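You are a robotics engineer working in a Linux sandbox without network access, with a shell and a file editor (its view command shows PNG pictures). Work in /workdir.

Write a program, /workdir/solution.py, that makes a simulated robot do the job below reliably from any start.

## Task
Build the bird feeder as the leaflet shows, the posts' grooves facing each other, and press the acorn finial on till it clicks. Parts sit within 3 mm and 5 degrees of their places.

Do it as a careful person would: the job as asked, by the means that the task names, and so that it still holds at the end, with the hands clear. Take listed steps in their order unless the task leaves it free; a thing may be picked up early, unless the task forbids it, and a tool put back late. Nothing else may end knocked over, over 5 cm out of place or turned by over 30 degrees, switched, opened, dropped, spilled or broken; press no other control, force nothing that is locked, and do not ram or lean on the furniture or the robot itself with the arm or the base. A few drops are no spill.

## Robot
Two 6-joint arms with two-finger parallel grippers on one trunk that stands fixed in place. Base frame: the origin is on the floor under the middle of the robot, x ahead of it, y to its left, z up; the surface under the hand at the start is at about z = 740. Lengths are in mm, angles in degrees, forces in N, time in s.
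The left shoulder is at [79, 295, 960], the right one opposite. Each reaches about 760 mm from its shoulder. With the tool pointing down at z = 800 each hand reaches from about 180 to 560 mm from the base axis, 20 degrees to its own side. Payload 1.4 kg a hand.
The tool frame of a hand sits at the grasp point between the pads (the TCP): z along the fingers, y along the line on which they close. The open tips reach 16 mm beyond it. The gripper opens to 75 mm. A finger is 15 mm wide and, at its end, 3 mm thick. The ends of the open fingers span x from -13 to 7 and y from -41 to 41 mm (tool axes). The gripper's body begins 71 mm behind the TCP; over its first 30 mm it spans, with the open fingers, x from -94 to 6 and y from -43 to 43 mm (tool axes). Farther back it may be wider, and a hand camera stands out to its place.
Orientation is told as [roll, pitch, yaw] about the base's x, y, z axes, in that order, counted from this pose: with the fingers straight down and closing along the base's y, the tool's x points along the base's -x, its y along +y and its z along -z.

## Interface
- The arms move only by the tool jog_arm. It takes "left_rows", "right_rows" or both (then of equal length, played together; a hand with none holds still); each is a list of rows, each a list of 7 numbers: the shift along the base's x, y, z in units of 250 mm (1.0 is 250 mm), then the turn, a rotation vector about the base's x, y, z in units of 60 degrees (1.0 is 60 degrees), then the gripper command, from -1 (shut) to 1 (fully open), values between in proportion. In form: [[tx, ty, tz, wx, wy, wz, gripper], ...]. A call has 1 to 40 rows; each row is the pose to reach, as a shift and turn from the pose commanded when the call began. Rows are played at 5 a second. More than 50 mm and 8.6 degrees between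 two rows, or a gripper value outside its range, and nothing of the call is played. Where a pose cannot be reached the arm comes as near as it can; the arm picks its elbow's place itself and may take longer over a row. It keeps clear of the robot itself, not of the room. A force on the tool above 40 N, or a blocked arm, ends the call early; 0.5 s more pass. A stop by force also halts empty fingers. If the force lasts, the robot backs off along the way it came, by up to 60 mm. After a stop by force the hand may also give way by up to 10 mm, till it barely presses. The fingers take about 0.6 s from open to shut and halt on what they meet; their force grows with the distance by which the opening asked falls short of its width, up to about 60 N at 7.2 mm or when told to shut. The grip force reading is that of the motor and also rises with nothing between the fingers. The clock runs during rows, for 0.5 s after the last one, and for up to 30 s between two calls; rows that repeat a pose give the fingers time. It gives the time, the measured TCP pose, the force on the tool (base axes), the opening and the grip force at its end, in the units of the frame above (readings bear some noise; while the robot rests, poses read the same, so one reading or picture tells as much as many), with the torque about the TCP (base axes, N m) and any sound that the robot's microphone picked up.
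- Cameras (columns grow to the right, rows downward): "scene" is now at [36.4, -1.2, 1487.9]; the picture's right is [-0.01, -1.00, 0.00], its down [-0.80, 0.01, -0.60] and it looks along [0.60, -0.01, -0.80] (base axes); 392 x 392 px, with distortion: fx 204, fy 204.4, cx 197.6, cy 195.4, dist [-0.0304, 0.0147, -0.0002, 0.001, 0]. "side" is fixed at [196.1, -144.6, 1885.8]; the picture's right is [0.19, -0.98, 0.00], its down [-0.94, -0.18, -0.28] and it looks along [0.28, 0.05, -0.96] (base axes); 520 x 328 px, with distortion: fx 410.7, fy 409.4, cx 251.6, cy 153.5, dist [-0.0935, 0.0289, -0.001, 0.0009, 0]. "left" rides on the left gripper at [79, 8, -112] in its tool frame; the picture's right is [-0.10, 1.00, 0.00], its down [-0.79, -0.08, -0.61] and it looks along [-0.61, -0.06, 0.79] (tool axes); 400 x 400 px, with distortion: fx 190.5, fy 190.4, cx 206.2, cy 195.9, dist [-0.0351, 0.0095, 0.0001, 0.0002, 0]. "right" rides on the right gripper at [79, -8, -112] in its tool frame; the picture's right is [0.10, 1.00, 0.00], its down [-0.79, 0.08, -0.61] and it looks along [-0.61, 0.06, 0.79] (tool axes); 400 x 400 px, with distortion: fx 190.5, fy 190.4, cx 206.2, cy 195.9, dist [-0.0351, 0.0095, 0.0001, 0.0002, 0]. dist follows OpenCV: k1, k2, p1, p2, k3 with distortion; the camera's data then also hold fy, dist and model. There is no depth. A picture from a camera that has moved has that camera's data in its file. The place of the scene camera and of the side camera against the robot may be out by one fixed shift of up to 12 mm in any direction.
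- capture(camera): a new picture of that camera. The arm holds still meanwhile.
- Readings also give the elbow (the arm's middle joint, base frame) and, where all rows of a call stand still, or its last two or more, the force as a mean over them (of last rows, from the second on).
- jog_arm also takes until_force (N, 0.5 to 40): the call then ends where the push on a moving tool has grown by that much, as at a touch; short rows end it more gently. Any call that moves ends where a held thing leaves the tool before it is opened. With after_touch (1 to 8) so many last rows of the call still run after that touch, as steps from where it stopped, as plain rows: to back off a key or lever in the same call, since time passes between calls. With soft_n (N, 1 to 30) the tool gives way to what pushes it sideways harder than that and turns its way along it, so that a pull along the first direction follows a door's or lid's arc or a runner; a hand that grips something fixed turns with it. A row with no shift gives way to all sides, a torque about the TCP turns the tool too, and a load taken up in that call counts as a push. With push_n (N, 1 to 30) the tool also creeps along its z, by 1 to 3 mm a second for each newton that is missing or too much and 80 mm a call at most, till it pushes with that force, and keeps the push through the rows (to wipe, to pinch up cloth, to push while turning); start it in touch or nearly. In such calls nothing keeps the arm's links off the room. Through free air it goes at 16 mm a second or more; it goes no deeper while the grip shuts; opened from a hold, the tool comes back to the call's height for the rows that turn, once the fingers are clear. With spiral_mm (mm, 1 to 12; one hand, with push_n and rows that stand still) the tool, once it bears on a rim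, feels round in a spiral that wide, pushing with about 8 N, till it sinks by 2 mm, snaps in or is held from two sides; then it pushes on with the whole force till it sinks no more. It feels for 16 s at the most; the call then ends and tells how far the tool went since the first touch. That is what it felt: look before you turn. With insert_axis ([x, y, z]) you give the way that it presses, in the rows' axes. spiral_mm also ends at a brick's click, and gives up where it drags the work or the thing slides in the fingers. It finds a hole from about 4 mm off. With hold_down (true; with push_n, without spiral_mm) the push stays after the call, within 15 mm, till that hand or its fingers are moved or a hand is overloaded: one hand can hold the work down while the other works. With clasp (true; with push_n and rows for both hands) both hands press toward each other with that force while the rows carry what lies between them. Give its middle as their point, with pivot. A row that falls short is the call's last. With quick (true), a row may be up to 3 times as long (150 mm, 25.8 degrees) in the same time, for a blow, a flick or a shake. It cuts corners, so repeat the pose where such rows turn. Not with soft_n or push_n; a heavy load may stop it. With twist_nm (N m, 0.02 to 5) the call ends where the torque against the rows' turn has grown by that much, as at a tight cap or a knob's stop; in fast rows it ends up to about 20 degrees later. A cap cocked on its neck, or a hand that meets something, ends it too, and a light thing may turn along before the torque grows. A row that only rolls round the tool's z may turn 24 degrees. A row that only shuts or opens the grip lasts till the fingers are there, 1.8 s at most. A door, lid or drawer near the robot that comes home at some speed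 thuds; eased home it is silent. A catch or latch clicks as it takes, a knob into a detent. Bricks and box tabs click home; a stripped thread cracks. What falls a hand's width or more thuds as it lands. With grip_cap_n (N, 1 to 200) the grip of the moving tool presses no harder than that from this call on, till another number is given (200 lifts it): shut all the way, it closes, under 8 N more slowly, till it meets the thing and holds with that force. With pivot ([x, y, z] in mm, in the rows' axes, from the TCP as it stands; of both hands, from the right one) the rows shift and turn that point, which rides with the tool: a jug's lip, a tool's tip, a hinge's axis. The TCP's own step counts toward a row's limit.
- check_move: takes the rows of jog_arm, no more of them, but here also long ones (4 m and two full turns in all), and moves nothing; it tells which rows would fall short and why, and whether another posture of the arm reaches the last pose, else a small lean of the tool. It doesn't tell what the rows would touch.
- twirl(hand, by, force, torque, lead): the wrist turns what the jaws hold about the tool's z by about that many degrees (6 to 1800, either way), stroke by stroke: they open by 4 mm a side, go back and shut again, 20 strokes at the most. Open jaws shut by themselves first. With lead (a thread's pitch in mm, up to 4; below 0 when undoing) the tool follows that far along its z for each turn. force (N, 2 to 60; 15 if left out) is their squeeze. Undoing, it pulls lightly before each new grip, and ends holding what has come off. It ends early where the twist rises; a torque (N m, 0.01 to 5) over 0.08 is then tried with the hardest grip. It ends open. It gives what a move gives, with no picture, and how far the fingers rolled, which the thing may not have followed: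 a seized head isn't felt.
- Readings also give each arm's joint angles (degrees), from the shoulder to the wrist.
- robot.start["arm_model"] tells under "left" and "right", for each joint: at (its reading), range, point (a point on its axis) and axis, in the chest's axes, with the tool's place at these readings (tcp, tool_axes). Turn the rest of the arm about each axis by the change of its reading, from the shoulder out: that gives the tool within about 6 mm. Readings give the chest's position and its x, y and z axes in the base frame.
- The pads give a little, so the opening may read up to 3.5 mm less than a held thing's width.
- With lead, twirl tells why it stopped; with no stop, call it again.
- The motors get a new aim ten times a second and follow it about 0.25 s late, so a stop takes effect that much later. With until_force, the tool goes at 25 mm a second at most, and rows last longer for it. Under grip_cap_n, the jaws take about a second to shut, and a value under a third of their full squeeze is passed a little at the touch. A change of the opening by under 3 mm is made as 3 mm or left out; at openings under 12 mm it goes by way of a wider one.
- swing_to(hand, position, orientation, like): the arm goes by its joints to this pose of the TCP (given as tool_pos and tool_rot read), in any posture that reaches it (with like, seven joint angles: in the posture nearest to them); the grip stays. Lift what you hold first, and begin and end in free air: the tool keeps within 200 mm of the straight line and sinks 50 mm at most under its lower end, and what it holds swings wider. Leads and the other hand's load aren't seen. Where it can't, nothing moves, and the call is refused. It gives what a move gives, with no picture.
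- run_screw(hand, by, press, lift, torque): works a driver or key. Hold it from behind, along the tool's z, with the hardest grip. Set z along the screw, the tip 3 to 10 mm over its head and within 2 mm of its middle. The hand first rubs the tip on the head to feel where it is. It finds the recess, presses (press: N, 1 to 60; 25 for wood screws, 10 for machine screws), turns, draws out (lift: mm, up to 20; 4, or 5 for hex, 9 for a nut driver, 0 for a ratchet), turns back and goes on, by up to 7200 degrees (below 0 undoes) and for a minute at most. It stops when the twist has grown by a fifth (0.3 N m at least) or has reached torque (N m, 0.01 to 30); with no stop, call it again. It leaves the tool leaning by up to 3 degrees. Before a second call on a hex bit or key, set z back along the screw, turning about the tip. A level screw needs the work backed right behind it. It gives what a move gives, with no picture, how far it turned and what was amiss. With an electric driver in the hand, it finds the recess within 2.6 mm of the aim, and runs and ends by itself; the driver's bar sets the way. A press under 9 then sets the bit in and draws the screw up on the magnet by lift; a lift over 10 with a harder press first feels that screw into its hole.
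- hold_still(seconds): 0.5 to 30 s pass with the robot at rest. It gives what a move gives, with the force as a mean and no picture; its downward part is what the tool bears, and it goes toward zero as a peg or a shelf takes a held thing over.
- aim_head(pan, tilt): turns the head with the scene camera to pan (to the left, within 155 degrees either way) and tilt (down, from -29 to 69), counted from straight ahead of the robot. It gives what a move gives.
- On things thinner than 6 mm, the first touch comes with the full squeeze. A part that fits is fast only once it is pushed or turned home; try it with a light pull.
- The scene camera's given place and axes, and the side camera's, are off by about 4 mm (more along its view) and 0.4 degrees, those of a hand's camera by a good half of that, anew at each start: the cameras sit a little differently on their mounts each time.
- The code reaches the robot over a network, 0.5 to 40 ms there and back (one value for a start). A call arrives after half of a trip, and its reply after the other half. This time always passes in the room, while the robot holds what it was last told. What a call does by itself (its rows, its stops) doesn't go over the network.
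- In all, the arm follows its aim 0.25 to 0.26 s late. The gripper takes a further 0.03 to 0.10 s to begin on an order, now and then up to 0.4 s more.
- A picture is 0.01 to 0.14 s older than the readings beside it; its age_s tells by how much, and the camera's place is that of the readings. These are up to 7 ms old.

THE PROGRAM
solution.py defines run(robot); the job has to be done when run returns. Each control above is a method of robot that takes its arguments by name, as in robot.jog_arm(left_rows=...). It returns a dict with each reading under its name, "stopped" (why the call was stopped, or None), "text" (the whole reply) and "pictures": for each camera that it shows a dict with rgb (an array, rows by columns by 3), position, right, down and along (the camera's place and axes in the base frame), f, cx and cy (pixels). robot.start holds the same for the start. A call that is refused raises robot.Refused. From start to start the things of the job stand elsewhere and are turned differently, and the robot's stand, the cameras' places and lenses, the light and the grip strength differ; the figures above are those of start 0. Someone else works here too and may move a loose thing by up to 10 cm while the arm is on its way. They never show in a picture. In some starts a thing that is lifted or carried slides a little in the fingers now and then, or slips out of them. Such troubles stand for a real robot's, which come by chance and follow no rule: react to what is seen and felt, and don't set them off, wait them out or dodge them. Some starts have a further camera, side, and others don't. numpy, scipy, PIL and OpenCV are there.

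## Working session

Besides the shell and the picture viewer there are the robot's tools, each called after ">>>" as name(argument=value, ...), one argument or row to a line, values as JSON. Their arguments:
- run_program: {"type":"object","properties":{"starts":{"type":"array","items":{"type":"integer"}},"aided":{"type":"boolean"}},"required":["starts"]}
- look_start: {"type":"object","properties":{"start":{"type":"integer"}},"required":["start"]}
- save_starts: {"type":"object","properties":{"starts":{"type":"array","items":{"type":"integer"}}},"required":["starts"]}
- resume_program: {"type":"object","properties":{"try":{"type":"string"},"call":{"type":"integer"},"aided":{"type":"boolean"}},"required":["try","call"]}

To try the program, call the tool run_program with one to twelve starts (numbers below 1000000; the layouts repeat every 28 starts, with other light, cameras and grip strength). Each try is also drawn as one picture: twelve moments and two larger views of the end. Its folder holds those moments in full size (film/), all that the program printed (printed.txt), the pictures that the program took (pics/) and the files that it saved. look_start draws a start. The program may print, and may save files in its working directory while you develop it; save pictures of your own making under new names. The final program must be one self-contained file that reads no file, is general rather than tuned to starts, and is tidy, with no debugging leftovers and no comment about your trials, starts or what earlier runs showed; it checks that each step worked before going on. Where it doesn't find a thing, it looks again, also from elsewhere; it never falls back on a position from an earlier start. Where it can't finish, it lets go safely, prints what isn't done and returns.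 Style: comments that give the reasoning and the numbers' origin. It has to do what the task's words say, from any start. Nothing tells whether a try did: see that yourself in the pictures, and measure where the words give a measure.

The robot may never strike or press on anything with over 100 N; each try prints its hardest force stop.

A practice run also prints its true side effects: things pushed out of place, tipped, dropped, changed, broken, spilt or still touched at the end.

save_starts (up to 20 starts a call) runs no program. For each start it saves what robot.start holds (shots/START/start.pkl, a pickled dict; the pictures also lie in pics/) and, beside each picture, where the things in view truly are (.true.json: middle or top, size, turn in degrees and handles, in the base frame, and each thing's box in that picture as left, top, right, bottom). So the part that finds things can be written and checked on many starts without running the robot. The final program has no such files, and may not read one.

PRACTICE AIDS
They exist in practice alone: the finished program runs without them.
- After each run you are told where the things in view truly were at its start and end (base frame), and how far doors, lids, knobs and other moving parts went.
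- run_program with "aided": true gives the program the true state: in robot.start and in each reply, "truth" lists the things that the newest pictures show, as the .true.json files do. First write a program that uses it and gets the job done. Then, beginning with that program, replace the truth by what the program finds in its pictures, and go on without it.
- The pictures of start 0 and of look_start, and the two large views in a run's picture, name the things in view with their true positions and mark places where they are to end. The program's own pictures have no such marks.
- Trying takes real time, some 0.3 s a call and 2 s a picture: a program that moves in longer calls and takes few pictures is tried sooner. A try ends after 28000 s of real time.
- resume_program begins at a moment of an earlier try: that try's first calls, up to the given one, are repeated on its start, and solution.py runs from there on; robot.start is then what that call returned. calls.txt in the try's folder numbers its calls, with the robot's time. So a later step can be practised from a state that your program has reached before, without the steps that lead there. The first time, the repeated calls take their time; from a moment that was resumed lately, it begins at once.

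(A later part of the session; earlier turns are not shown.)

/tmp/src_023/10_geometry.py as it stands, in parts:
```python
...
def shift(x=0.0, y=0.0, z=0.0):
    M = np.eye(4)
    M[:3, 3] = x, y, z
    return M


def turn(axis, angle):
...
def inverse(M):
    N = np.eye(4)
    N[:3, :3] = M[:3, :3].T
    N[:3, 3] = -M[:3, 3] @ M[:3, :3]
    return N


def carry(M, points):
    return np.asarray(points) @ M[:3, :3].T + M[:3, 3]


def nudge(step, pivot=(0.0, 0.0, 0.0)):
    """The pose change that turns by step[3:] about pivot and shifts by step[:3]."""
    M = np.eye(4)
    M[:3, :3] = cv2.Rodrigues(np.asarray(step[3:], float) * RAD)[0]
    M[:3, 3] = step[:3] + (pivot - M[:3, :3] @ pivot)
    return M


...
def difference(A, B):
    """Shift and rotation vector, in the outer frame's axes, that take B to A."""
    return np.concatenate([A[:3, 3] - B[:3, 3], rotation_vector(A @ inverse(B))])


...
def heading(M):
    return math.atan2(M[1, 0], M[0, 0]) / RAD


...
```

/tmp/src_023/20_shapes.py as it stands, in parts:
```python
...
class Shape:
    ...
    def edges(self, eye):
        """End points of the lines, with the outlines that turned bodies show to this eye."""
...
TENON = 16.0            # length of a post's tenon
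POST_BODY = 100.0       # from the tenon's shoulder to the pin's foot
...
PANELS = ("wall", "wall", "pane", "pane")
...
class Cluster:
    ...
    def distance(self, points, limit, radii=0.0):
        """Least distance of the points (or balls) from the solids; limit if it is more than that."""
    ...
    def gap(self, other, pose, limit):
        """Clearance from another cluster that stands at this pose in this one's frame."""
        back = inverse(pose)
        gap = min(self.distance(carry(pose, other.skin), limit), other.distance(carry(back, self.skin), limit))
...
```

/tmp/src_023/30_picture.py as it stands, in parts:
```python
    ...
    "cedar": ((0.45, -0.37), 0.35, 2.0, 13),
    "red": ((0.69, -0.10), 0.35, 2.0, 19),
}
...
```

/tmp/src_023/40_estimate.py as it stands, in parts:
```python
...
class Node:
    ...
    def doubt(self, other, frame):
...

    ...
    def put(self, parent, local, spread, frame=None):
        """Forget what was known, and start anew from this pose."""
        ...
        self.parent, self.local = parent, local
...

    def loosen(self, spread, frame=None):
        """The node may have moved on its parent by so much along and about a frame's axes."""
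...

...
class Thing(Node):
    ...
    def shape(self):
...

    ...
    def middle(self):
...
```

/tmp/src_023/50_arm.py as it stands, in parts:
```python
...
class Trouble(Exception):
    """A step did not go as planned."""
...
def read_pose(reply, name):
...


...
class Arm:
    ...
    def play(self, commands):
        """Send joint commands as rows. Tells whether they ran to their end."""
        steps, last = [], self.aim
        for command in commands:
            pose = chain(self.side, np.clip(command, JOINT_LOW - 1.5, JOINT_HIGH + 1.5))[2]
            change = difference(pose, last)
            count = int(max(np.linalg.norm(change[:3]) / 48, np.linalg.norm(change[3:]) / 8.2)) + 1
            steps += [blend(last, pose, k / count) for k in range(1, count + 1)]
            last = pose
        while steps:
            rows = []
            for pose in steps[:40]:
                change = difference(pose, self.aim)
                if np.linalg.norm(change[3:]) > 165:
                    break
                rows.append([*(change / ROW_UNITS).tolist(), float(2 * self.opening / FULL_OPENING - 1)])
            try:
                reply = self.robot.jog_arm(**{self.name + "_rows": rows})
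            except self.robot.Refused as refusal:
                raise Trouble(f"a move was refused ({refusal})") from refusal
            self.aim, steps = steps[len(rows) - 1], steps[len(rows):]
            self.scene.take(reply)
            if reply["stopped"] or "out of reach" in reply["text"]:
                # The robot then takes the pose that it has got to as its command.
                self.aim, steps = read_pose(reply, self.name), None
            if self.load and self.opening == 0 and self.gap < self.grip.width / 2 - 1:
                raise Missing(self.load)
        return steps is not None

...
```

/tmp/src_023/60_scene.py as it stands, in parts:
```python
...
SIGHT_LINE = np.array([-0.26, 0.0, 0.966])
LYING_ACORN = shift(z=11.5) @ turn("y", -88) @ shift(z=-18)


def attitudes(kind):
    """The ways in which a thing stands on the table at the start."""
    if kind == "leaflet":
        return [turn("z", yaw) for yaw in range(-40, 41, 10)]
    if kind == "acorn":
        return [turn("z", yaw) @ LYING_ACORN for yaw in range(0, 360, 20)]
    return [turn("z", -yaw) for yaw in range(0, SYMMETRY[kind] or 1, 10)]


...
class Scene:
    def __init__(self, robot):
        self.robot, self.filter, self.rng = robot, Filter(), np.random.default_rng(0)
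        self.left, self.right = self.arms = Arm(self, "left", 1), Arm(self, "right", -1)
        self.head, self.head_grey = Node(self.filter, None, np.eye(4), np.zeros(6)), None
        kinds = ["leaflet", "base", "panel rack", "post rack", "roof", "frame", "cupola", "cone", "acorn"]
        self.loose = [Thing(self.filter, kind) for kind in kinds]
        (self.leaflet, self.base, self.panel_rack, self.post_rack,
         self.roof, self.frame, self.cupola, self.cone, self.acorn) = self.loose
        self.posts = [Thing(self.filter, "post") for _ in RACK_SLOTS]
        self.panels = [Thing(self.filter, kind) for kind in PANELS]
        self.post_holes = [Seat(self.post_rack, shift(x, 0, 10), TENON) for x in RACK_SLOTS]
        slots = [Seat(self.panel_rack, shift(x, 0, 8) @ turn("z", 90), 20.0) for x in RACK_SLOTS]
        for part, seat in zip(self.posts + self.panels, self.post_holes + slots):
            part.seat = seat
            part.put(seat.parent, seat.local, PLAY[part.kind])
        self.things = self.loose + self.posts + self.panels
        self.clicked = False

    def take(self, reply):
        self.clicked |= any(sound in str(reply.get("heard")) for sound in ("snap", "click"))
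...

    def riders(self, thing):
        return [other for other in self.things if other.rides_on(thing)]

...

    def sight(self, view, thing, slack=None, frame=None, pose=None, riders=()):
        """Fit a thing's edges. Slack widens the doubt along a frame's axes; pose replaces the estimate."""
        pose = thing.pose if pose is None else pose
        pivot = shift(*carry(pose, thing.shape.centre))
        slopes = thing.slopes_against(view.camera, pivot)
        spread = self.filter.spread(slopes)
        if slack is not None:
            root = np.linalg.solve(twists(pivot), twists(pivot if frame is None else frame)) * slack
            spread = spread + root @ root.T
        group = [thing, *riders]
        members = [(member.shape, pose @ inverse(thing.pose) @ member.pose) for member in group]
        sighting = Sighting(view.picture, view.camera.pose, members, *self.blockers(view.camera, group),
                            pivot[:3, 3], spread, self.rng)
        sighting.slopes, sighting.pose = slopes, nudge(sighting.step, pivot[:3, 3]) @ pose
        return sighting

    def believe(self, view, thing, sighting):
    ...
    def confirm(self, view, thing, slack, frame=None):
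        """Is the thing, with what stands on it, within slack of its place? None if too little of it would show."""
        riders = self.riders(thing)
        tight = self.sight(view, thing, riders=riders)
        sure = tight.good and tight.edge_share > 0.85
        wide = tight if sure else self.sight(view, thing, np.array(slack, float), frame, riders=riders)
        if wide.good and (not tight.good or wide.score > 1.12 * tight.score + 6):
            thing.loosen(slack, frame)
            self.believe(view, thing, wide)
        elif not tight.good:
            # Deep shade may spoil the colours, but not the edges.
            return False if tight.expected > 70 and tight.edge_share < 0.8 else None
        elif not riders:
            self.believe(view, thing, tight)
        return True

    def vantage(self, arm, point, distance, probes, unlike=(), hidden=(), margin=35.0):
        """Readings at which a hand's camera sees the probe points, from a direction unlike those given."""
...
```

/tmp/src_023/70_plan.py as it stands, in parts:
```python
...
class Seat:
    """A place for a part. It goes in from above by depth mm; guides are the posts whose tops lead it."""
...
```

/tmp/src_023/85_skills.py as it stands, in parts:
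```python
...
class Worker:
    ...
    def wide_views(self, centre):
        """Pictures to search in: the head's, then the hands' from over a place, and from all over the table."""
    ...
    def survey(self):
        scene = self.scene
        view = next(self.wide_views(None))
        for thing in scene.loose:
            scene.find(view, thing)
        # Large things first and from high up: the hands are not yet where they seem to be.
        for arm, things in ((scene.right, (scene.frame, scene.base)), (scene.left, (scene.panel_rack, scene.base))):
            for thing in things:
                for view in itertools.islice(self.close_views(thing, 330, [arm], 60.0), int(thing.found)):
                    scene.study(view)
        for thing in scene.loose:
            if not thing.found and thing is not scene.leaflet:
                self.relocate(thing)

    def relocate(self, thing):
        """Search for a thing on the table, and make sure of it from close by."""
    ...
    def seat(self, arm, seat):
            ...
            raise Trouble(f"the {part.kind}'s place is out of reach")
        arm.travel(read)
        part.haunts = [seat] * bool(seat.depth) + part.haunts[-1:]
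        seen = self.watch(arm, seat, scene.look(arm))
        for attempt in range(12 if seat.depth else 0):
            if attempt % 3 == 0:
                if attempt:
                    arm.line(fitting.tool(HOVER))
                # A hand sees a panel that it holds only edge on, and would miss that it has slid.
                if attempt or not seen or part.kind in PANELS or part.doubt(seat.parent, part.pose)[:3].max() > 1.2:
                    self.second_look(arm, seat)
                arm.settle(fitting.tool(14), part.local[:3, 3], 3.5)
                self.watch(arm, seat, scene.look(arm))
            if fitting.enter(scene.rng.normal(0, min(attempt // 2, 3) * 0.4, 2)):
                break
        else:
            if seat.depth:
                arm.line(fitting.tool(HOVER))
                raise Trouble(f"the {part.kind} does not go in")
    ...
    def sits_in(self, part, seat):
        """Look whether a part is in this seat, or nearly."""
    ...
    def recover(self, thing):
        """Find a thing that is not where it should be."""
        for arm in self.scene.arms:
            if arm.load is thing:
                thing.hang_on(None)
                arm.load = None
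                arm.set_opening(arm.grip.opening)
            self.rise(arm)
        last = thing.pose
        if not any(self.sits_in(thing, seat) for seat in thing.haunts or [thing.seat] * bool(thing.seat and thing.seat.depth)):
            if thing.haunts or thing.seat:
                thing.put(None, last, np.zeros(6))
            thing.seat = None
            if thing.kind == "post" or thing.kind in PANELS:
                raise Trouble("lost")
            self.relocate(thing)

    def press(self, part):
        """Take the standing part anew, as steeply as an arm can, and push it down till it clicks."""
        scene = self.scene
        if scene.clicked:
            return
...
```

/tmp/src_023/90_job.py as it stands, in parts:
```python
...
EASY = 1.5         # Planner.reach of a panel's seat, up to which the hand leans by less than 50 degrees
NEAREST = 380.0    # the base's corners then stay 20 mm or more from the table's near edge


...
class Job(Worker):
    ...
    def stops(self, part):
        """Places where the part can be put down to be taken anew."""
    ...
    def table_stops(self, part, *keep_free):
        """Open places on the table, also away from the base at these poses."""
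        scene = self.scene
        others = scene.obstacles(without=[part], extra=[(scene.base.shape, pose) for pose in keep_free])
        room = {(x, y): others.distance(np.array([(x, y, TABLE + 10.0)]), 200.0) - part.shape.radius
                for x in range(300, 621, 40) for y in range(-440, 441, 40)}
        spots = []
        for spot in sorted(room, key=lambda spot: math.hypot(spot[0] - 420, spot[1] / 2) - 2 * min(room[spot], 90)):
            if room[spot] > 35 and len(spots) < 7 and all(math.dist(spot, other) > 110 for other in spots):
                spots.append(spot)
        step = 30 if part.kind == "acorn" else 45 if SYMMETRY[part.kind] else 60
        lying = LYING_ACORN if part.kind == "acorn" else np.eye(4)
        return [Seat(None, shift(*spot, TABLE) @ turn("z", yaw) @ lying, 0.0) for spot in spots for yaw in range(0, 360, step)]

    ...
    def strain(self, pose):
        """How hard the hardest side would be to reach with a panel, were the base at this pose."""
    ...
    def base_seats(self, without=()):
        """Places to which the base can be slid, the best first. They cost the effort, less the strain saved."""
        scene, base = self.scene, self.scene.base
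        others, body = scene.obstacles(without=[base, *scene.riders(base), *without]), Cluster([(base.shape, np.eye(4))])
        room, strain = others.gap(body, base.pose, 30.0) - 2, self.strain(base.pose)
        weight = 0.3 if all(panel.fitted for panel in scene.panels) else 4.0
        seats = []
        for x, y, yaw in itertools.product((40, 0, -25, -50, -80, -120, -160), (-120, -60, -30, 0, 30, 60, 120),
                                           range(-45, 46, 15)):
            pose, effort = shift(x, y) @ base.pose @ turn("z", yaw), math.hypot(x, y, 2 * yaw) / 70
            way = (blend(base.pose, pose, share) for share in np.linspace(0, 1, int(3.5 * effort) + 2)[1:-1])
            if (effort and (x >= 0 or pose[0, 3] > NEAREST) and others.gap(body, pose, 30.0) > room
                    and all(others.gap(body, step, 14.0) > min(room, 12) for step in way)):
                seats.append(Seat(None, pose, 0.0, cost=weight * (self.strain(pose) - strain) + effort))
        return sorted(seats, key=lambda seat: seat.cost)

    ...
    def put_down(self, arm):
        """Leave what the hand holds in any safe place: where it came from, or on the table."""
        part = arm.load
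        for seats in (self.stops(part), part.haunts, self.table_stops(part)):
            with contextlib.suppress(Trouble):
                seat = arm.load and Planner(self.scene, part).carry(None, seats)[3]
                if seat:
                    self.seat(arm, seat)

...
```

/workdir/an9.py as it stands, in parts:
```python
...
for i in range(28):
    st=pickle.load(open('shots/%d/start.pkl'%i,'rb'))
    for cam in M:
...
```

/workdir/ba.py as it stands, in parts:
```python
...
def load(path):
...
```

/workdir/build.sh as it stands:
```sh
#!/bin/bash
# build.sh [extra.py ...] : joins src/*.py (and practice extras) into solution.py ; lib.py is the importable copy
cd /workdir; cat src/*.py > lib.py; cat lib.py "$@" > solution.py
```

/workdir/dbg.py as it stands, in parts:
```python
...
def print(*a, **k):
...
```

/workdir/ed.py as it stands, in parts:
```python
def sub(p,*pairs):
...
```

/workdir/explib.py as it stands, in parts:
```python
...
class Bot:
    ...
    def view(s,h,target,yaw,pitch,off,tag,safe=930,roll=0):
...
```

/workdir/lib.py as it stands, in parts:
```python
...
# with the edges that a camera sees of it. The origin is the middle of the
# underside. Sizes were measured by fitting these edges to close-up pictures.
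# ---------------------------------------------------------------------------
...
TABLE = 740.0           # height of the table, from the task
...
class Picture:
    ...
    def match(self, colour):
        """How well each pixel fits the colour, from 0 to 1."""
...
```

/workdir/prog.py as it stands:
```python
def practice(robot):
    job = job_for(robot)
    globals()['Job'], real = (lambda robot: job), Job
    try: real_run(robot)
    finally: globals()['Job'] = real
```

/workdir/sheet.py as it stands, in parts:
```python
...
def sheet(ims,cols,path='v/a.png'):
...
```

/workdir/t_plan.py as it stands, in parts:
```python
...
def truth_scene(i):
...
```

```bash
cd /workdir; python show.py 023_start22 13-17 -s 1.3 -b 0,0,400,400 -c 3; ls runs/023_start22; grep -n "def \|class " src/20_shapes.py
```

```text
calls.pkl
calls.txt
ck_00.key
ck_00.pkl
ck_01.key
ck_01.pkl
film
film.png
log.txt
moves.pkl
pics
printed.txt
shots.pkl
solution.py
tr_135.pkl
tr_177.pkl
tr_219.pkl
tr_261.pkl
tr_303.pkl
tr_345.pkl
tr_387.pkl
tr_50.pkl
tr_93.pkl
10:def square(half, z, half_y=None, at=(0, 0)):
14:def circle(radius, z, count, at=(0, 0)):
19:class Shape:
20:    def __init__(self, colour):
27:    def solid(self, points, colour=None):
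39:    def box(self, half, low, high, half_y=None, at=(0, 0)):
42:    def fence(self, inner, outer, low, high):
49:    def loop(self, points):
53:    def wires(self, lower, upper):
59:    def prism(self, lower, upper, colour=None):
62:    def lathe(self, profile, creases=(), colour=None):
69:    def edges(self, eye):
90:    def heights(self, points):
95:    def entries(self, eye, points, swell=0.0):
105:    def skin(self):
133:def make_shapes():
175:def make_finger(sign):
194:class Cluster:
197:    def __init__(self, members, balls=()):
204:    def distance(self, points, limit, radii=0.0):
220:    def gap(self, other, pose, limit):
```

View /workdir/v/a.png

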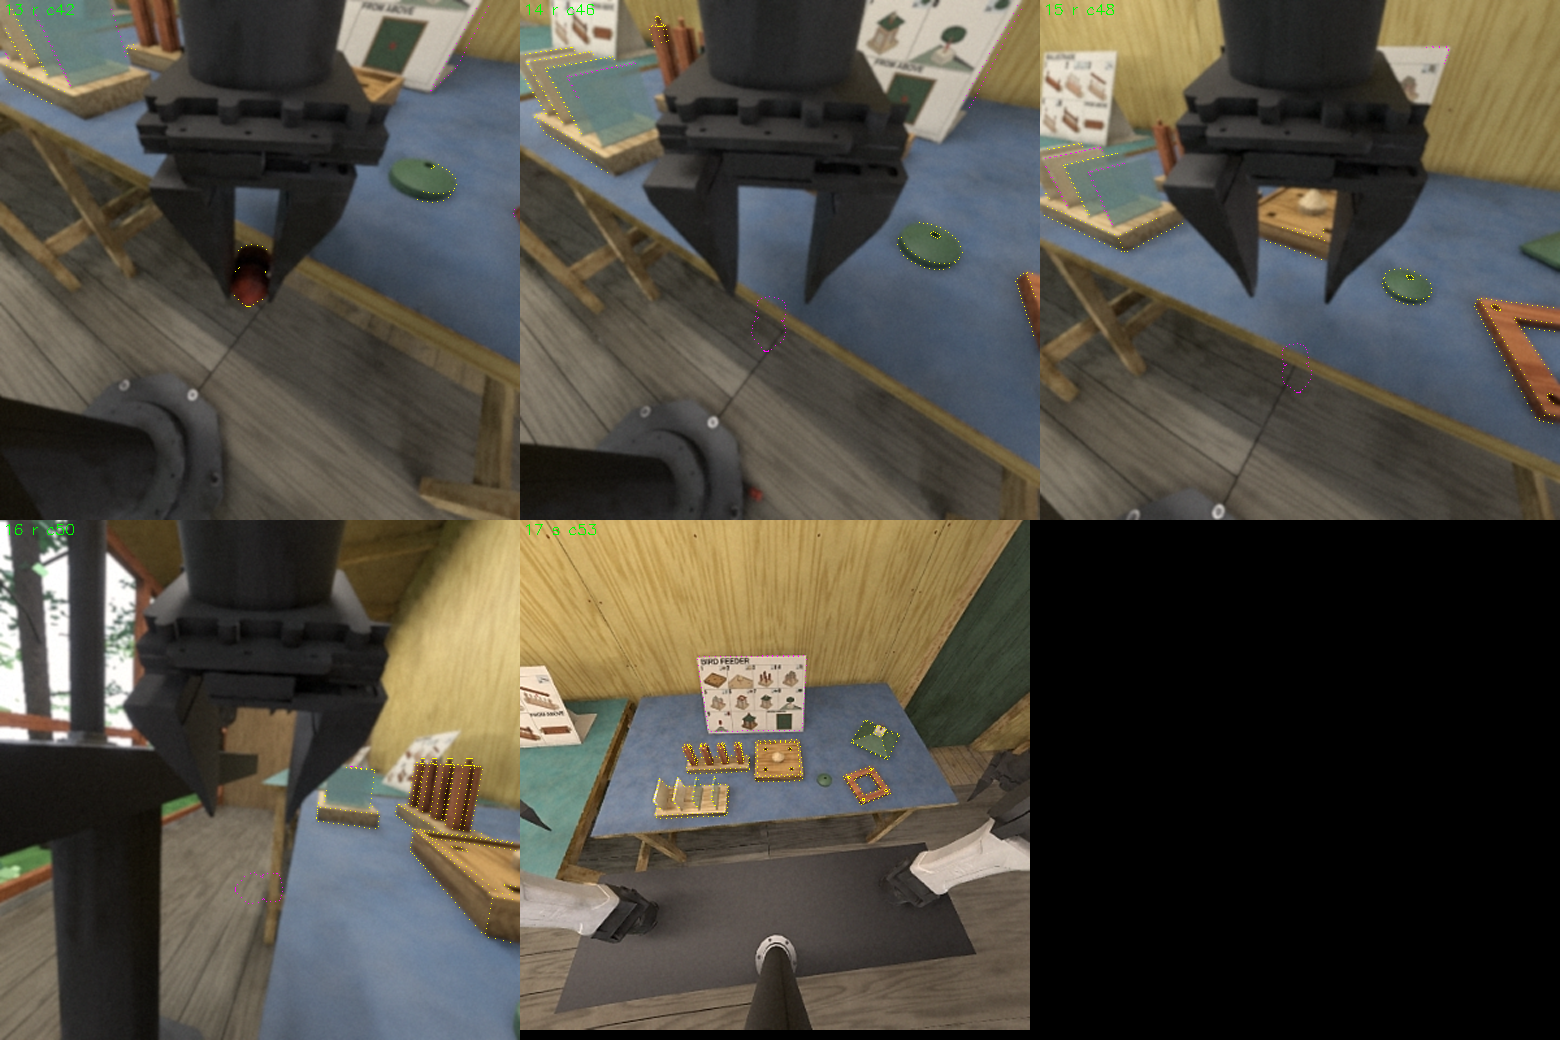

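```bash
cd /workdir; ls shots | wc -l; cat sheet.py; cat > t_table.py <<'E'
import pickle,glob,cv2,numpy as np
from lib import *
from sheet import sheet
ims=[]
for n in range(28):
    st=pickle.load(open('shots/%d/start.pkl'%n,'rb'))
    P=Picture(st['pictures']['scene'])
    mask=cv2.erode((P.match('table')>0.5).astype(np.uint8),np.ones((3,3),np.uint8))
    cs=cv2.findContours(mask,cv2.RETR_EXTERNAL,cv2.CHAIN_APPROX_SIMPLE)[0]
    hull=cv2.convexHull(max(cs,key=cv2.contourArea))
    rays=P.rays(hull)@P.reported[:3,:3].T
    pts=P.reported[:3,3]+rays*((TABLE-P.reported[2,3])/rays[:,2:])
    poly=cv2.convexHull(pts[:,:2].astype(np.float32))
    def edge(y):
        xs=[x for x in range(100,700,2) if cv2.pointPolygonTest(poly,(x,y),False)>0]
        return xs[0] if xs else None
    print(n,[edge(y) for y in (400,200,0,-200,-400)],np.round(cv2.minAreaRect(poly)[1]))
    im=np.ascontiguousarray(st['pictures']['scene']['rgb'][...,::-1]).copy()
    im[mask>0]=im[mask>0]//2+np.array([100,0,0],np.uint8)
    cv2.polylines(im,[hull],True,(0,0,255)); im=cv2.resize(im[70:310],None,fx=.72,fy=.72,interpolation=cv2.INTER_AREA); cv2.putText(im,str(n),(3,14),0,.5,(0,255,0)); ims.append(im)
sheet(ims,6)
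E
python t_table.py
```

```text
28
import pickle,cv2,numpy as np,sys
def sheet(ims,cols,path='v/a.png'):
    h=max(i.shape[0] for i in ims); w=max(i.shape[1] for i in ims)
    ims=[cv2.copyMakeBorder(i,0,h-i.shape[0],0,w-i.shape[1],cv2.BORDER_CONSTANT) for i in ims]
    while len(ims)%cols: ims.append(np.zeros_like(ims[0]))
    cv2.imwrite(path,np.vstack([np.hstack(ims[r:r+cols]) for r in range(0,len(ims),cols)]))
def crop(rgb,box,s,label=None,flip=True):
    x0,y0,x1,y1=box
    im=rgb[y0:y1,x0:x1,::-1]
    if flip: im=im[::-1,::-1]
    im=cv2.resize(np.ascontiguousarray(im),None,fx=s,fy=s,interpolation=cv2.INTER_CUBIC)
    if label is not None: cv2.putText(im,str(label),(3,18),0,0.6,(0,255,255),2)
    return im
0 [278, 276, 274, 272, 272] [ 688. 1294.]
1 [268, 268, 268, 270, 272] [ 701. 1296.]
2 [200, 196, 196, 194, 194] [1246.  597.]
3 [274, 272, 272, 274, 276] [1153.  695.]
4 [274, 272, 272, 272, 274] [1149.  700.]
5 [278, 278, 278, None, None] [728. 509.]
6 [226, 226, 226, 228, 230] [1170.  519.]
7 [222, 220, 222, 224, 228] [ 698. 1216.]
8 [272, 272, 272, 272, 272] [1144.  697.]
9 [222, 222, 220, 222, 222] [ 699. 1307.]
10 [196, 196, 196, 196, 196] [ 684. 1303.]
11 [276, 278, 278, 280, 282] [ 699. 1297.]
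12 [280, 278, 276, 276, 276] [1297.  700.]
13 [194, 192, 192, 192, 200] [1182.  516.]
14 [274, 274, 274, 274, 276] [1138.  519.]
15 [334, 330, 330, None, None] [779. 698.]
16 [274, 272, 272, 274, 286] [1116.  697.]
17 [278, 278, 276, 276, 280] [1116.  439.]
18 [272, 272, 272, 276, 278] [ 702. 1256.]
19 [284, 282, 282, 282, 282] [1238.  715.]
20 [228, 226, 224, 224, 226] [1109.  699.]
21 [194, 192, 192, 194, 210] [1223.  591.]
22 [332, 332, 334, None, None] [712. 465.]
23 [228, 228, 228, 230, 230] [ 702. 1308.]
24 [228, 226, 224, 224, 226] [1247.  494.]
25 [272, 272, 272, 272, 272] [ 699. 1296.]
26 [196, 196, 196, 196, 196] [1306.  695.]
27 [330, 328, 326, 326, 326] [1136.  697.]
```

View /workdir/v/a.png

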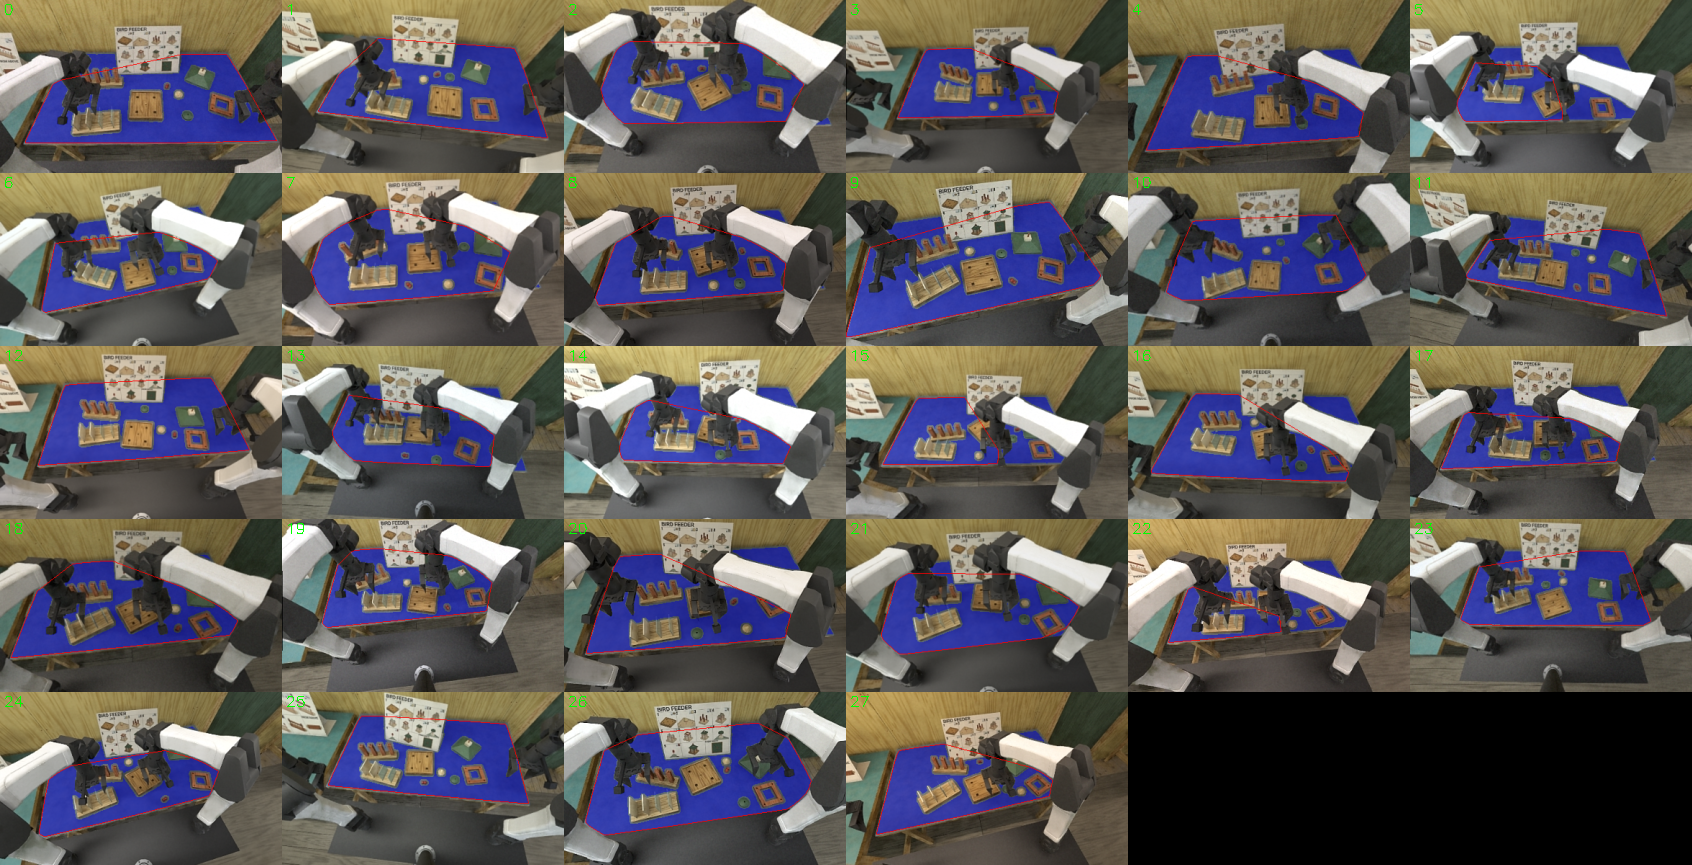

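```bash
cd /workdir; cp -r src /tmp/src_023b; cat > /tmp/e.py <<'E'
from ed import sub
sub('src/30_picture.py','"red": ((0.69, -0.10), 0.35, 2.0, 19),','"red": ((0.72, -0.19), 0.35, 2.5, 20),')
sub('src/50_arm.py','''                # The robot then takes the pose that it has got to as its command.
                self.aim, steps = read_pose(reply, self.name), None
''','''                # The robot then takes the poses that both hands have got to as their commands.
                steps = None
                for arm in self.scene.arms:
                    arm.aim = read_pose(reply, arm.name)
''')
sub('src/60_scene.py','''        self.clicked = False

    def take''','''        self.table_top, self.clicked = None, False

    def take''',
'''    def riders(self, thing):''','''    def note_table(self, view):
        """Outline the table's top, from its blue in a picture by the head."""
        blue = cv2.erode((view.picture.match("table") > 0.5).astype(np.uint8), np.ones((3, 3), np.uint8))
        patches = cv2.findContours(blue, cv2.RETR_EXTERNAL, cv2.CHAIN_APPROX_SIMPLE)[0]
        largest = max(map(cv2.contourArea, patches), default=0)
        if largest < 0.02 * blue.size:
            raise Trouble("the table is not to be seen")
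        pixels = np.vstack([patch for patch in patches if cv2.contourArea(patch) > 0.15 * largest])
        eye, rays = view.camera.pose[:3, 3], view.picture.rays(pixels) @ view.camera.pose[:3, :3].T
        self.table_top = cv2.convexHull((eye + rays * (TABLE - eye[2]) / rays[:, 2:])[:, :2].astype(np.float32))

    def inland(self, points):
        """How far these points all are from the table's edge; under 0 if one is beyond it."""
        return min(cv2.pointPolygonTest(self.table_top, (float(x), float(y)), True) for x, y, *_ in points)

    def riders(self, thing):''',
'''        tight = self.sight(view, thing, riders=riders)
        sure = tight.good and tight.edge_share > 0.85
        wide = tight if sure else self.sight(view, thing, np.array(slack, float), frame, riders=riders)
        if wide.good and (not tight.good or wide.score > 1.12 * tight.score + 6):
            thing.loosen(slack, frame)
            self.believe(view, thing, wide)
        elif not tight.good:
            # Deep shade may spoil the colours, but not the edges.
            return False if tight.expected > 70 and tight.edge_share < 0.8 else None
        elif not riders:
            self.believe(view, thing, tight)
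        return True
''','''        tight = self.sight(view, thing, riders=riders)
        # Deep shade may spoil the colours, but so many edges do not lie right by chance.
        if tight.edge_share < 0.85 or tight.length < 40 or tight.surprise > 45:
            wide = self.sight(view, thing, np.array(slack, float), frame, riders=riders)
            if wide.good and (not tight.good or wide.score > 1.12 * tight.score + 6):
                thing.loosen(slack, frame)
                self.believe(view, thing, wide)
                return True
            if not tight.good:
                return False if tight.expected > 70 and tight.edge_share < 0.8 else None
        if not riders:
            self.believe(view, thing, tight)
        return True
''',
'''        sighting.slopes, sighting.pose = slopes, nudge(sighting.step, pivot[:3, 3]) @ pose
''','''        sighting.slopes = slopes
''',
'''    def sight(self, view, thing, slack=None, frame=None, pose=None, riders=()):
        """Fit a thing's edges. Slack widens the doubt along a frame's axes; pose replaces the estimate."""
        pose = thing.pose if pose is None else pose
        pivot = shift(*carry(pose, thing.shape.centre))
''','''    def sight(self, view, thing, slack=None, frame=None, riders=()):
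        """Fit a thing's edges. Slack widens the doubt along a frame's axes."""
        pivot = shift(*thing.middle)
''','''[(member.shape, pose @ inverse(thing.pose) @ member.pose) for member in group]''','''[(member.shape, member.pose) for member in group]''',
'''    if kind == "acorn":
        return [turn("z", yaw) @ LYING_ACORN for yaw in range(0, 360, 20)]
''','''    if kind in LYING:
        return [turn("z", yaw) @ LYING[kind] for yaw in range(0, 360, 20 if kind == "acorn" else 10)]
''','''"""The ways in which a thing stands on the table at the start."""''','''"""The ways in which a thing may rest on the table."""''',
'''LYING_ACORN = shift(z=11.5) @ turn("y", -88) @ shift(z=-18)
''','''LYING_ACORN = shift(z=11.5) @ turn("y", -88) @ shift(z=-18)
LYING = {"acorn": LYING_ACORN, "post": shift(z=12) @ turn("y", -90) @ shift(z=-TENON - POST_BODY / 2)}
''')
sub('src/85_skills.py','''        view = next(self.wide_views(None))
        for thing in scene.loose:
''','''        view = next(self.wide_views(None))
        scene.note_table(view)
        for thing in scene.loose:
''',
'''                # A hand sees a panel that it holds only edge on, and would miss that it has slid.
                if attempt or not seen or part.kind in PANELS or part.doubt(seat.parent, part.pose)[:3].max() > 1.2:
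''','''                # The hand that holds it sees a panel only edge on, and the acorn too small to tell how far off it is.
                if (attempt or not seen or part.kind in (*PANELS, "acorn")
                        or part.doubt(seat.parent, part.pose)[:3].max() > 1.2):
''',
'''        last = thing.pose
        if not any(self.sits_in(thing, seat) for seat in thing.haunts or [thing.seat] * bool(thing.seat and thing.seat.depth)):
            if thing.haunts or thing.seat:
                thing.put(None, last, np.zeros(6))
            thing.seat = None
            if thing.kind == "post" or thing.kind in PANELS:
                raise Trouble("lost")
            self.relocate(thing)
''','''        last = thing.pose
        if not thing.haunts and thing.seat and thing.seat.depth:
            thing.haunts = [thing.seat]
        if any(self.sits_in(thing, seat) for seat in thing.haunts):
            return
        if thing.haunts or thing.seat:
            thing.put(None, last, np.zeros(6))
        if thing.kind in PANELS:
            # A panel that lies flat is wider than the fingers open.
            raise Trouble(f"a {thing.kind} is in none of the slots that it could be in")
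        thing.seat, thing.grooves = None, np.zeros(4)
        self.relocate(thing)
''')
sub('src/90_job.py','''NEAREST = 380.0    # the base's corners then stay 20 mm or more from the table's near edge
''','',
'''        room = {(x, y): others.distance(np.array([(x, y, TABLE + 10.0)]), 200.0) - part.shape.radius
                for x in range(300, 621, 40) for y in range(-440, 441, 40)}
''','''        room = {(x, y): others.distance(np.array([(x, y, TABLE + 10.0)]), 200.0) - part.shape.radius
                for x in range(300, 621, 40) for y in range(-440, 441, 40)
                if scene.inland([(x, y)]) > part.shape.radius + 25}
''',
'''        lying = LYING_ACORN if part.kind == "acorn" else np.eye(4)
''','''        lying = LYING.get(part.kind, np.eye(4))
''',
'''            if (effort and (x >= 0 or pose[0, 3] > NEAREST) and others.gap(body, pose, 30.0) > room
''','''            if (effort and scene.inland(carry(pose, base.shape.corners)) > 5 and others.gap(body, pose, 30.0) > room
''',
'''        for seats in (self.stops(part), part.haunts, self.table_stops(part)):
''','''        # After a slide the fingers may stand out under the part, so that it has to drop a few mm.
        on_table = [[Seat(None, shift(z=up) @ seat.pose, 0.0) for seat in self.table_stops(part)] for up in (0, 6, 12)]
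        for seats in (self.stops(part), part.haunts, *on_table):
''')
E
python /tmp/e.py; grep -n "\.pose\b" src/*.py | grep -i "sighting\|wide\.\|tight\." ; cat t_plan.py
```

```text
src/60_scene.py:128:        sighting = Sighting(view.picture, view.camera.pose, members, *self.blockers(view.camera, group),
from t_scene import *
def truth_scene(i):
    st=pickle.load(open(f'shots/{i}/start.pkl','rb')); job=Job(Fake(st)); sc=job.scene; v=sc.look(); T=truth(i)
    sc.find(v,sc.leaflet)
    if not sc.leaflet.found: sc.leaflet.put(None,shift(880,0,740),np.zeros(6)); sc.leaflet.found=True
    for th in sc.loose[1:]:
        tr=[t for t in T if NAMES[t['name']]==th.kind]
        if tr:
            t=tr[0]; c=t['centre']
            th.put(None,shift(c[0],c[1],740)@turn('z',t['yaw'])@(LYING_ACORN if th.kind=='acorn' else np.eye(4)),np.zeros(6))
        else:
            if not sc.find(v,th): print('no rack')
            P=np.array([t['centre'] for t in T if t['name']=='grooved post'])
            if th.kind=='post rack' and len(P)==4: th.local[:2,3]=P.mean(0)[:2]
    for t in sc.things[1:]: t.found=True
    return job
def dry(job,out):
    """replace the skills by their effects"""
    def drag(arm,thing,grip,seat):
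        d=difference(seat.pose,thing.pose); out.append('DRAG %s%d %d,%d,%d %.1f>%.1f'%(arm.name[0],angle_between(grip.pose[:3,2],-UP),d[0],d[1],d[5],job.strain(thing.pose),job.strain(seat.pose))); thing.put(None,seat.pose,np.zeros(6))
    def pick(arm,part,grip):
        p=Planner(job.scene,part); job.now=arm,part,grip; job.c=p.room(arm,grip,p.origin); arm.load=part; part.seat=None
    def seat(arm,seat):
        arm,part,grip=job.now; arm.load=None; p=Planner(job.scene,part); c=max(job.c,p.room(arm,grip,seat))
        out.append('%s%s %s%d%s'%('' if seat.depth else '^',part.kind[:3],arm.name[0],angle_between(grip.pose[:3,2],-UP),'!%.0f'%(10/(c+.5)) if c>.7 else ''))
        part.put(seat.parent,seat.local,np.zeros(6)); part.seat=seat
    job.drag,job.pick,job.seat=drag,pick,seat
    job.examine=lambda *a:True; job.press=job.park=lambda *a:None
    job.persist=lambda step,*a: step(*a)
def one(i):
    job=truth_scene(i%28); t0=time.time(); out=[]; dry(job,out); rng=np.random.default_rng(i)
    for arm in job.scene.arms if i>=28 else ():
        home=arm.pose[:3,3].copy(); arm.chain.absorb(np.r_[rng.normal(0,[1,1,1,2,2,2]),np.zeros(9)]); arm.chain.absorb(np.r_[np.zeros(12),home-arm.pose[:3,3]+rng.normal(0,3,3)])
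    if i>=1000:
        sc=job.scene; kind=['acorn','cupola','frame','roof','base','acorn','cone','base'][rng.integers(8)]; th=getattr(sc,kind); pick=job.pick; when=[rng.integers(0,8) if kind=='base' else 0]
        def moved(arm,part,grip):
            if part is th or kind=='base':
                when[0]-=1
                if when[0]==-1:
                    others=sc.obstacles(without=[th,*sc.riders(th)])
                    for _ in range(200):
                        a=rng.uniform(0,6.3); d=rng.uniform(60,100)*np.array([np.cos(a),np.sin(a)]); pose=shift(*d)@th.pose
                        if others.gap(Cluster([(th.shape,np.eye(4))]),pose,20)>12 and 230+th.shape.radius*.8<(th.middle[0]+d[0])<700 and min(math.dist(th.middle[:2]+d,(79,s*295)) for s in (1,-1))<max(620,min(math.dist(th.middle[:2],(79,s*295)) for s in (1,-1))):
                            th.local=pose; out.append('MOVED %s %s'%(kind,th.middle[:2].round())); raise Trouble('moved')
            pick(arm,part,grip)
        def persist(step,*a):
            try: return step(*a)
            except Trouble as e:
                if str(e)!='moved': raise
                return step(*a)
        job.pick,job.persist=moved,persist
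    try: job.build()
    except Trouble as e: out.append('FAILED %s'%e)
    return '%d %.0fs %s'%(i,time.time()-t0,'|'.join(out))
if __name__=='__main__':
    import multiprocessing as mp
    for r in mp.Pool().imap(one,[int(a) for a in sys.argv[1:]] or range(28,84)): print(r,flush=True)
```

```bash
cd /workdir; sed -i 's/    sc.find(v,sc.leaflet)$/    sc.find(v,sc.leaflet); sc.note_table(v)/; s/and 230+th.shape.radius\*.8<(th.middle\[0\]+d\[0\])<700/and sc.inland([th.middle[:2]+d])>th.shape.radius*.8 and th.middle[0]+d[0]<700/' t_plan.py; ./build.sh dbg.py prog.py; timeout 560 python t_plan.py $(seq 0 27) > /tmp/plan3.txt; cut -c1-230 /tmp/plan3.txt
```

```text
0 18s con r19|DRAG r14 -25,0,14 2.0>1.0|pos l39|pos r19|pos l34|pos l34|pos r0|pos l34|wal l54|wal l25|pan l39|pan l25|fra r19|roo r45|cup r29|^aco r88|aco r63
1 4s con l19|pos l19|pos r14|pos l19|pos l19|pos l14|wal l39|wal l25|pan r34|pan l25|fra r9|roo r39|cup r39|aco l42
2 4s con r9|pos l4|pos l14|pos l14|pos l9|wal l4|wal r25|wal l4|pan l14|pan l14|fra r4|roo r19|cup r19|aco l47!5
3 10s con r19|DRAG r14 -50,0,15 2.7>1.1|pos l19|pos r19|pos l25|pos l25|pos r14|pos l29|wal l54|wal l29|pan l39|pan l29|fra r14|roo r25|cup r29|aco r83
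4 5s con r29|^aco r63|pos l25|pos r19|pos l29|pos l59|pos l45|wal l45!8|wal l25|pan r29|pan l25|fra r14|roo r50|cup r39|aco r47
5 4s con r9|^cup r29|pos l34|pos r14|pos l34|pos r0|pos l29|pos l29|wal l50|wal l19|pan l25|pan l25|fra r14|roo r25|cup r19|aco r73
6 5s con r9|pos l34|pos r9|pos l29|pos l29|pos r9|pos l25|wal l29|wal l19|pan l25|pan l19|fra r9|roo r19|cup r19|aco r53
7 4s con r9|pos l19|pos r19|pos l25|pos l25|pos l19|wal l45!6|wal l25|pan r29|pan l25|fra r9|roo r25|cup r29|aco l73
8 12s con r19|DRAG r19 -25,0,14 1.5>1.1|pos l25|pos r25|pos l25|pos r4|pos l29|pos l29|wal l45|wal r29|wal l45|pan l39|pan l29|fra r19|roo r65|cup r29|aco r92
9 12s con r29|pos l19|pos r14|pos l25|pos l45|pos l34|wal l34|wal l19|pan r29|pan l25|fra r9|roo r19|cup r39|^aco r88|aco r63
10 3s con r19|pos l14|pos l14|pos l0|pos l19|wal l9|wal l4|pan l19|pan l14|fra r9|roo r19|cup r29|aco r78!7
11 14s con r19|pos l19|pos l14|pos l19|pos l25|pos l19|wal l25|wal l14|pan l19|pan l19|fra r19|roo r34|cup r39|^aco r88|aco r63
12 4s con r9|pos l29|pos r14|pos l29|pos l29|pos l14|pos l29|wal l45|wal l25|pan l29|pan l25|fra r14|roo r25|cup r39|aco r73
13 4s con r19|pos l14|pos l14|pos l4|pos l14|wal l29|wal l14|pan l25|pan l19|fra r14|roo r29|^cup r9|cup l29|aco l73
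14 8s con r39|DRAG r14 0,0,45 1.7>1.1|pos l19|pos r25|pos l19|pos r4|pos l19|pos l19|wal l39|wal r29|wal l39|pan l39|pan l29|fra r19|roo r25|cup r29|aco r88!7
15 6s con r39|pos l19|pos l54|pos l4|pos l45|pos l34|pos l25|FAILED no hand can bring the wall to its place
16 4s con l39|pos l29|pos r34|pos l29|pos l29|pos l25|pos l29|wal l45!8|wal l29|pan l39|pan l25|fra r25|roo r34|cup l29|aco r83
17 21s con r29|DRAG l14 40,0,29 1.9>1.2|pos l19|pos l45|pos l19|pos r25|pos l25|pos l19|wal l34|wal r34|wal l34|pan l39|pan l29|fra r25|roo r34|cup r39|^aco r117|aco r63
18 5s con r9|pos l29|pos r19|pos l29|pos r0|pos l25|pos l25|wal l29|wal r29|wal l29|pan l34|pan l25|fra r14|roo r25|cup r29|aco r63
19 11s con l19|pos l19|pos r14|pos l25|pos l19|pos r9|pos l29|wal l45|wal l19|pan l29|pan l19|fra r9|roo r19|cup r29|^aco r88|aco r63
20 15s con r9|pos l19|pos r19|pos l25|pos l29|pos l19|wal l25|wal l50|wal l25|pan l29|pan r34|fra r19|roo r34|cup r29|^aco r102|aco r63
21 20s con r9|DRAG r14 -25,30,29 1.7>1.0|pos l19|pos r19|pos l9|pos l19|pos l14|wal l25|wal r29|wal l25|pan l34|pan l25|fra r4|roo r25|cup l39|aco r63
22 17s con r19|^aco r78|^cup l50|DRAG r14 -80,-30,-45 3.8>1.1|pos l25|pos r19|pos l25|pos r4|pos l25|pos l25|pos r9|wal l34|wal r25|wal l34|wal r25|pan l39|pan l34|fra r14|roo r34|cup l39|aco r67!8
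23 4s con r19|pos l19|pos r14|pos l9|pos l19|pos l19|wal l34|wal l14|pan l25|pan l19|fra r9|roo r19|cup l29|aco r42
24 5s con r39|pos r34|pos l19|pos r4|pos l29|pos l25|wal l34|wal r19|wal l45|pan l45!8|pan l34|fra r14|roo r34|cup r19|aco r57
25 8s con l19|DRAG l14 0,0,15 1.8>1.1|pos l19|pos l29|pos l19|pos l9|pos l19|wal l34|wal l19|pan l34|pan l19|fra r29|roo r45|cup l29|aco l67
26 17s con r19|pos l34|pos l34|pos l19|pos l14|wal l25|wal l34|wal l25|pan r25|pan r29|fra r4|roo r25|cup l29|^aco r102|aco r63
27 8s con r9|DRAG r14 -25,0,15 1.5>1.0|^aco r111|pos l50|pos r19|pos l50|pos r0|pos l45|pos l50|wal r54|wal l50|pan l39|pan l34|fra r14|roo r29|cup r50|aco l57
```

```bash
cd /workdir; grep DRAG runs/021_start15/log.txt runs/023_start27/log.txt; cat > /tmp/t.py <<'E'
import sys; sys.path.insert(0,'/workdir')
from t_plan import *
np.set_printoptions(precision=1,suppress=True)
for i in (15,22,27):
    job=truth_scene(i); sc=job.scene
    print(i,[(t.kind,t.middle[:2].round(),round(heading(t.pose))) for t in sc.loose], job.strain(sc.base.pose), sc.inland(carry(sc.base.pose,sc.base.shape.corners)))
    sc.cone.put(sc.base,shift(z=24),np.zeros(6))
    real=sc.inland; sc.inland=lambda p:100
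    for s in job.base_seats((sc.acorn,sc.cupola))[:6]+[None]+job.base_seats()[:8]:
        if s is None: print(); continue
        print('  ',difference(s.pose,sc.base.pose)[[0,1,5]],'cost %.1f strain %.1f inland %.0f'%(s.cost,job.strain(s.pose),real(carry(s.pose,sc.base.shape.corners))))
E
python /tmp/t.py
```

```text
runs/021_start15/log.txt:  32   68.3 DRAG left [601.5  18.8 739.9] -51 -> [521.5 -11.2 739.9] -66
runs/021_start15/log.txt:  48  102.6 DRAGGED [528.6  -5.7 740. ] -64
15 [('leaflet', array([884., -33.]), -6), ('base', array([598.,  14.]), 129), ('panel rack', array([416., 341.]), -94), ('post rack', array([538., 284.]), -83), ('roof', array([ 595., -370.]), 177), ('frame', array([ 423., -381.]), 92), ('cupola', array([ 514., -198.]), -165), ('cone', array([378.,  50.]), 154), ('acorn', array([ 596., -243.]), 108)] 1.6664498161656045 -113.59305653293616
   [-80. -30.   0.] cost -0.7 strain 1.2 inland -104
   [-80. -60.   0.] cost -0.6 strain 1.2 inland -131
   [-80. -30. -15.] cost -0.6 strain 1.2 inland -92
   [-50. -30.   0.] cost -0.6 strain 1.3 inland -118
   [-120.  -30.    0.] cost -0.5 strain 1.1 inland -87
   [-120.  -30.  -15.] cost -0.5 strain 1.1 inland -74

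   [-80. -30. -15.] cost -0.6 strain 1.2 inland -92
   [-120.  -30.  -15.] cost -0.5 strain 1.1 inland -74
   [-120.    0.    0.] cost -0.5 strain 1.1 inland -59
   [-50.   0. -15.] cost -0.2 strain 1.4 inland -79
   [-160.  -30.  -15.] cost -0.2 strain 1.0 inland -76
   [-160.    0.  -30.] cost -0.2 strain 1.0 inland -48
   [-160.  -30.    0.] cost -0.2 strain 1.0 inland -82
   [-160.  -60.  -15.] cost -0.2 strain 1.0 inland -106
22 [('leaflet', array([841.,  19.]), -5), ('base', array([559., -67.]), -94), ('panel rack', array([409., 252.]), -93), ('post rack', array([561., 169.]), -93), ('roof', array([ 637., -499.]), 140), ('frame', array([ 420., -390.]), -75), ('cupola', array([ 457., -235.]), 14), ('cone', array([ 367., -186.]), 100), ('acorn', array([ 391., -117.]), -50)] 3.7646152101789165 135.1258142223706
   [-120.  -30.   30.] cost -9.1 strain 1.0 inland -9
   [-120.  -60.   30.] cost -9.0 strain 1.0 inland -9
   [-80. -30. -45.] cost -8.9 strain 1.1 inland 25
   [-80. -30.  45.] cost -8.9 strain 1.1 inland 25
   [-80.   0. -30.] cost -8.8 strain 1.2 inland 27
   [-50. -60.  45.] cost -8.8 strain 1.1 inland 54

   [  0. -30. -15.] cost -5.6 strain 2.2 inland 117
   [-25.   0.   0.] cost -2.7 strain 3.0 inland 110
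   [ 40. -30. -15.] cost -2.5 strain 2.9 inland 157
27 [('leaflet', array([ 912., -102.]), 0), ('base', array([490., -89.]), -78), ('panel rack', array([482., 184.]), -66), ('post rack', array([688., 101.]), -105), ('roof', array([ 632., -377.]), -63), ('frame', array([ 423., -468.]), 110), ('cupola', array([ 439., -252.]), -172), ('cone', array([ 396., -335.]), -178), ('acorn', array([ 717., -121.]), -93)] 1.5376755430051985 49.75376770408765
   [ 0.  0. 15.] cost -1.3 strain 1.1 inland 35
   [-25. -30.  15.] cost -1.3 strain 1.0 inland 10
   [-50. -30.  15.] cost -1.2 strain 1.0 inland -15
   [-50.   0.   0.] cost -1.1 strain 1.1 inland -0
   [-80.   0.  15.] cost -1.0 strain 1.0 inland -45
   [-80. -30.  15.] cost -0.9 strain 1.0 inland -45

   [-25.   0.  15.] cost -1.5 strain 1.0 inland 10
   [ 0.  0. 15.] cost -1.3 strain 1.1 inland 35
   [-50.   0.  15.] cost -1.3 strain 1.0 inland -15
   [ 0. 30. 15.] cost -1.3 strain 1.1 inland 35
   [-50.  30.   0.] cost -1.3 strain 1.0 inland -0
   [-50.   0.   0.] cost -1.1 strain 1.1 inland -0
   [-80.   0.  15.] cost -1.0 strain 1.0 inland -45
   [-80. -30.  15.] cost -0.9 strain 1.0 inland -45
```

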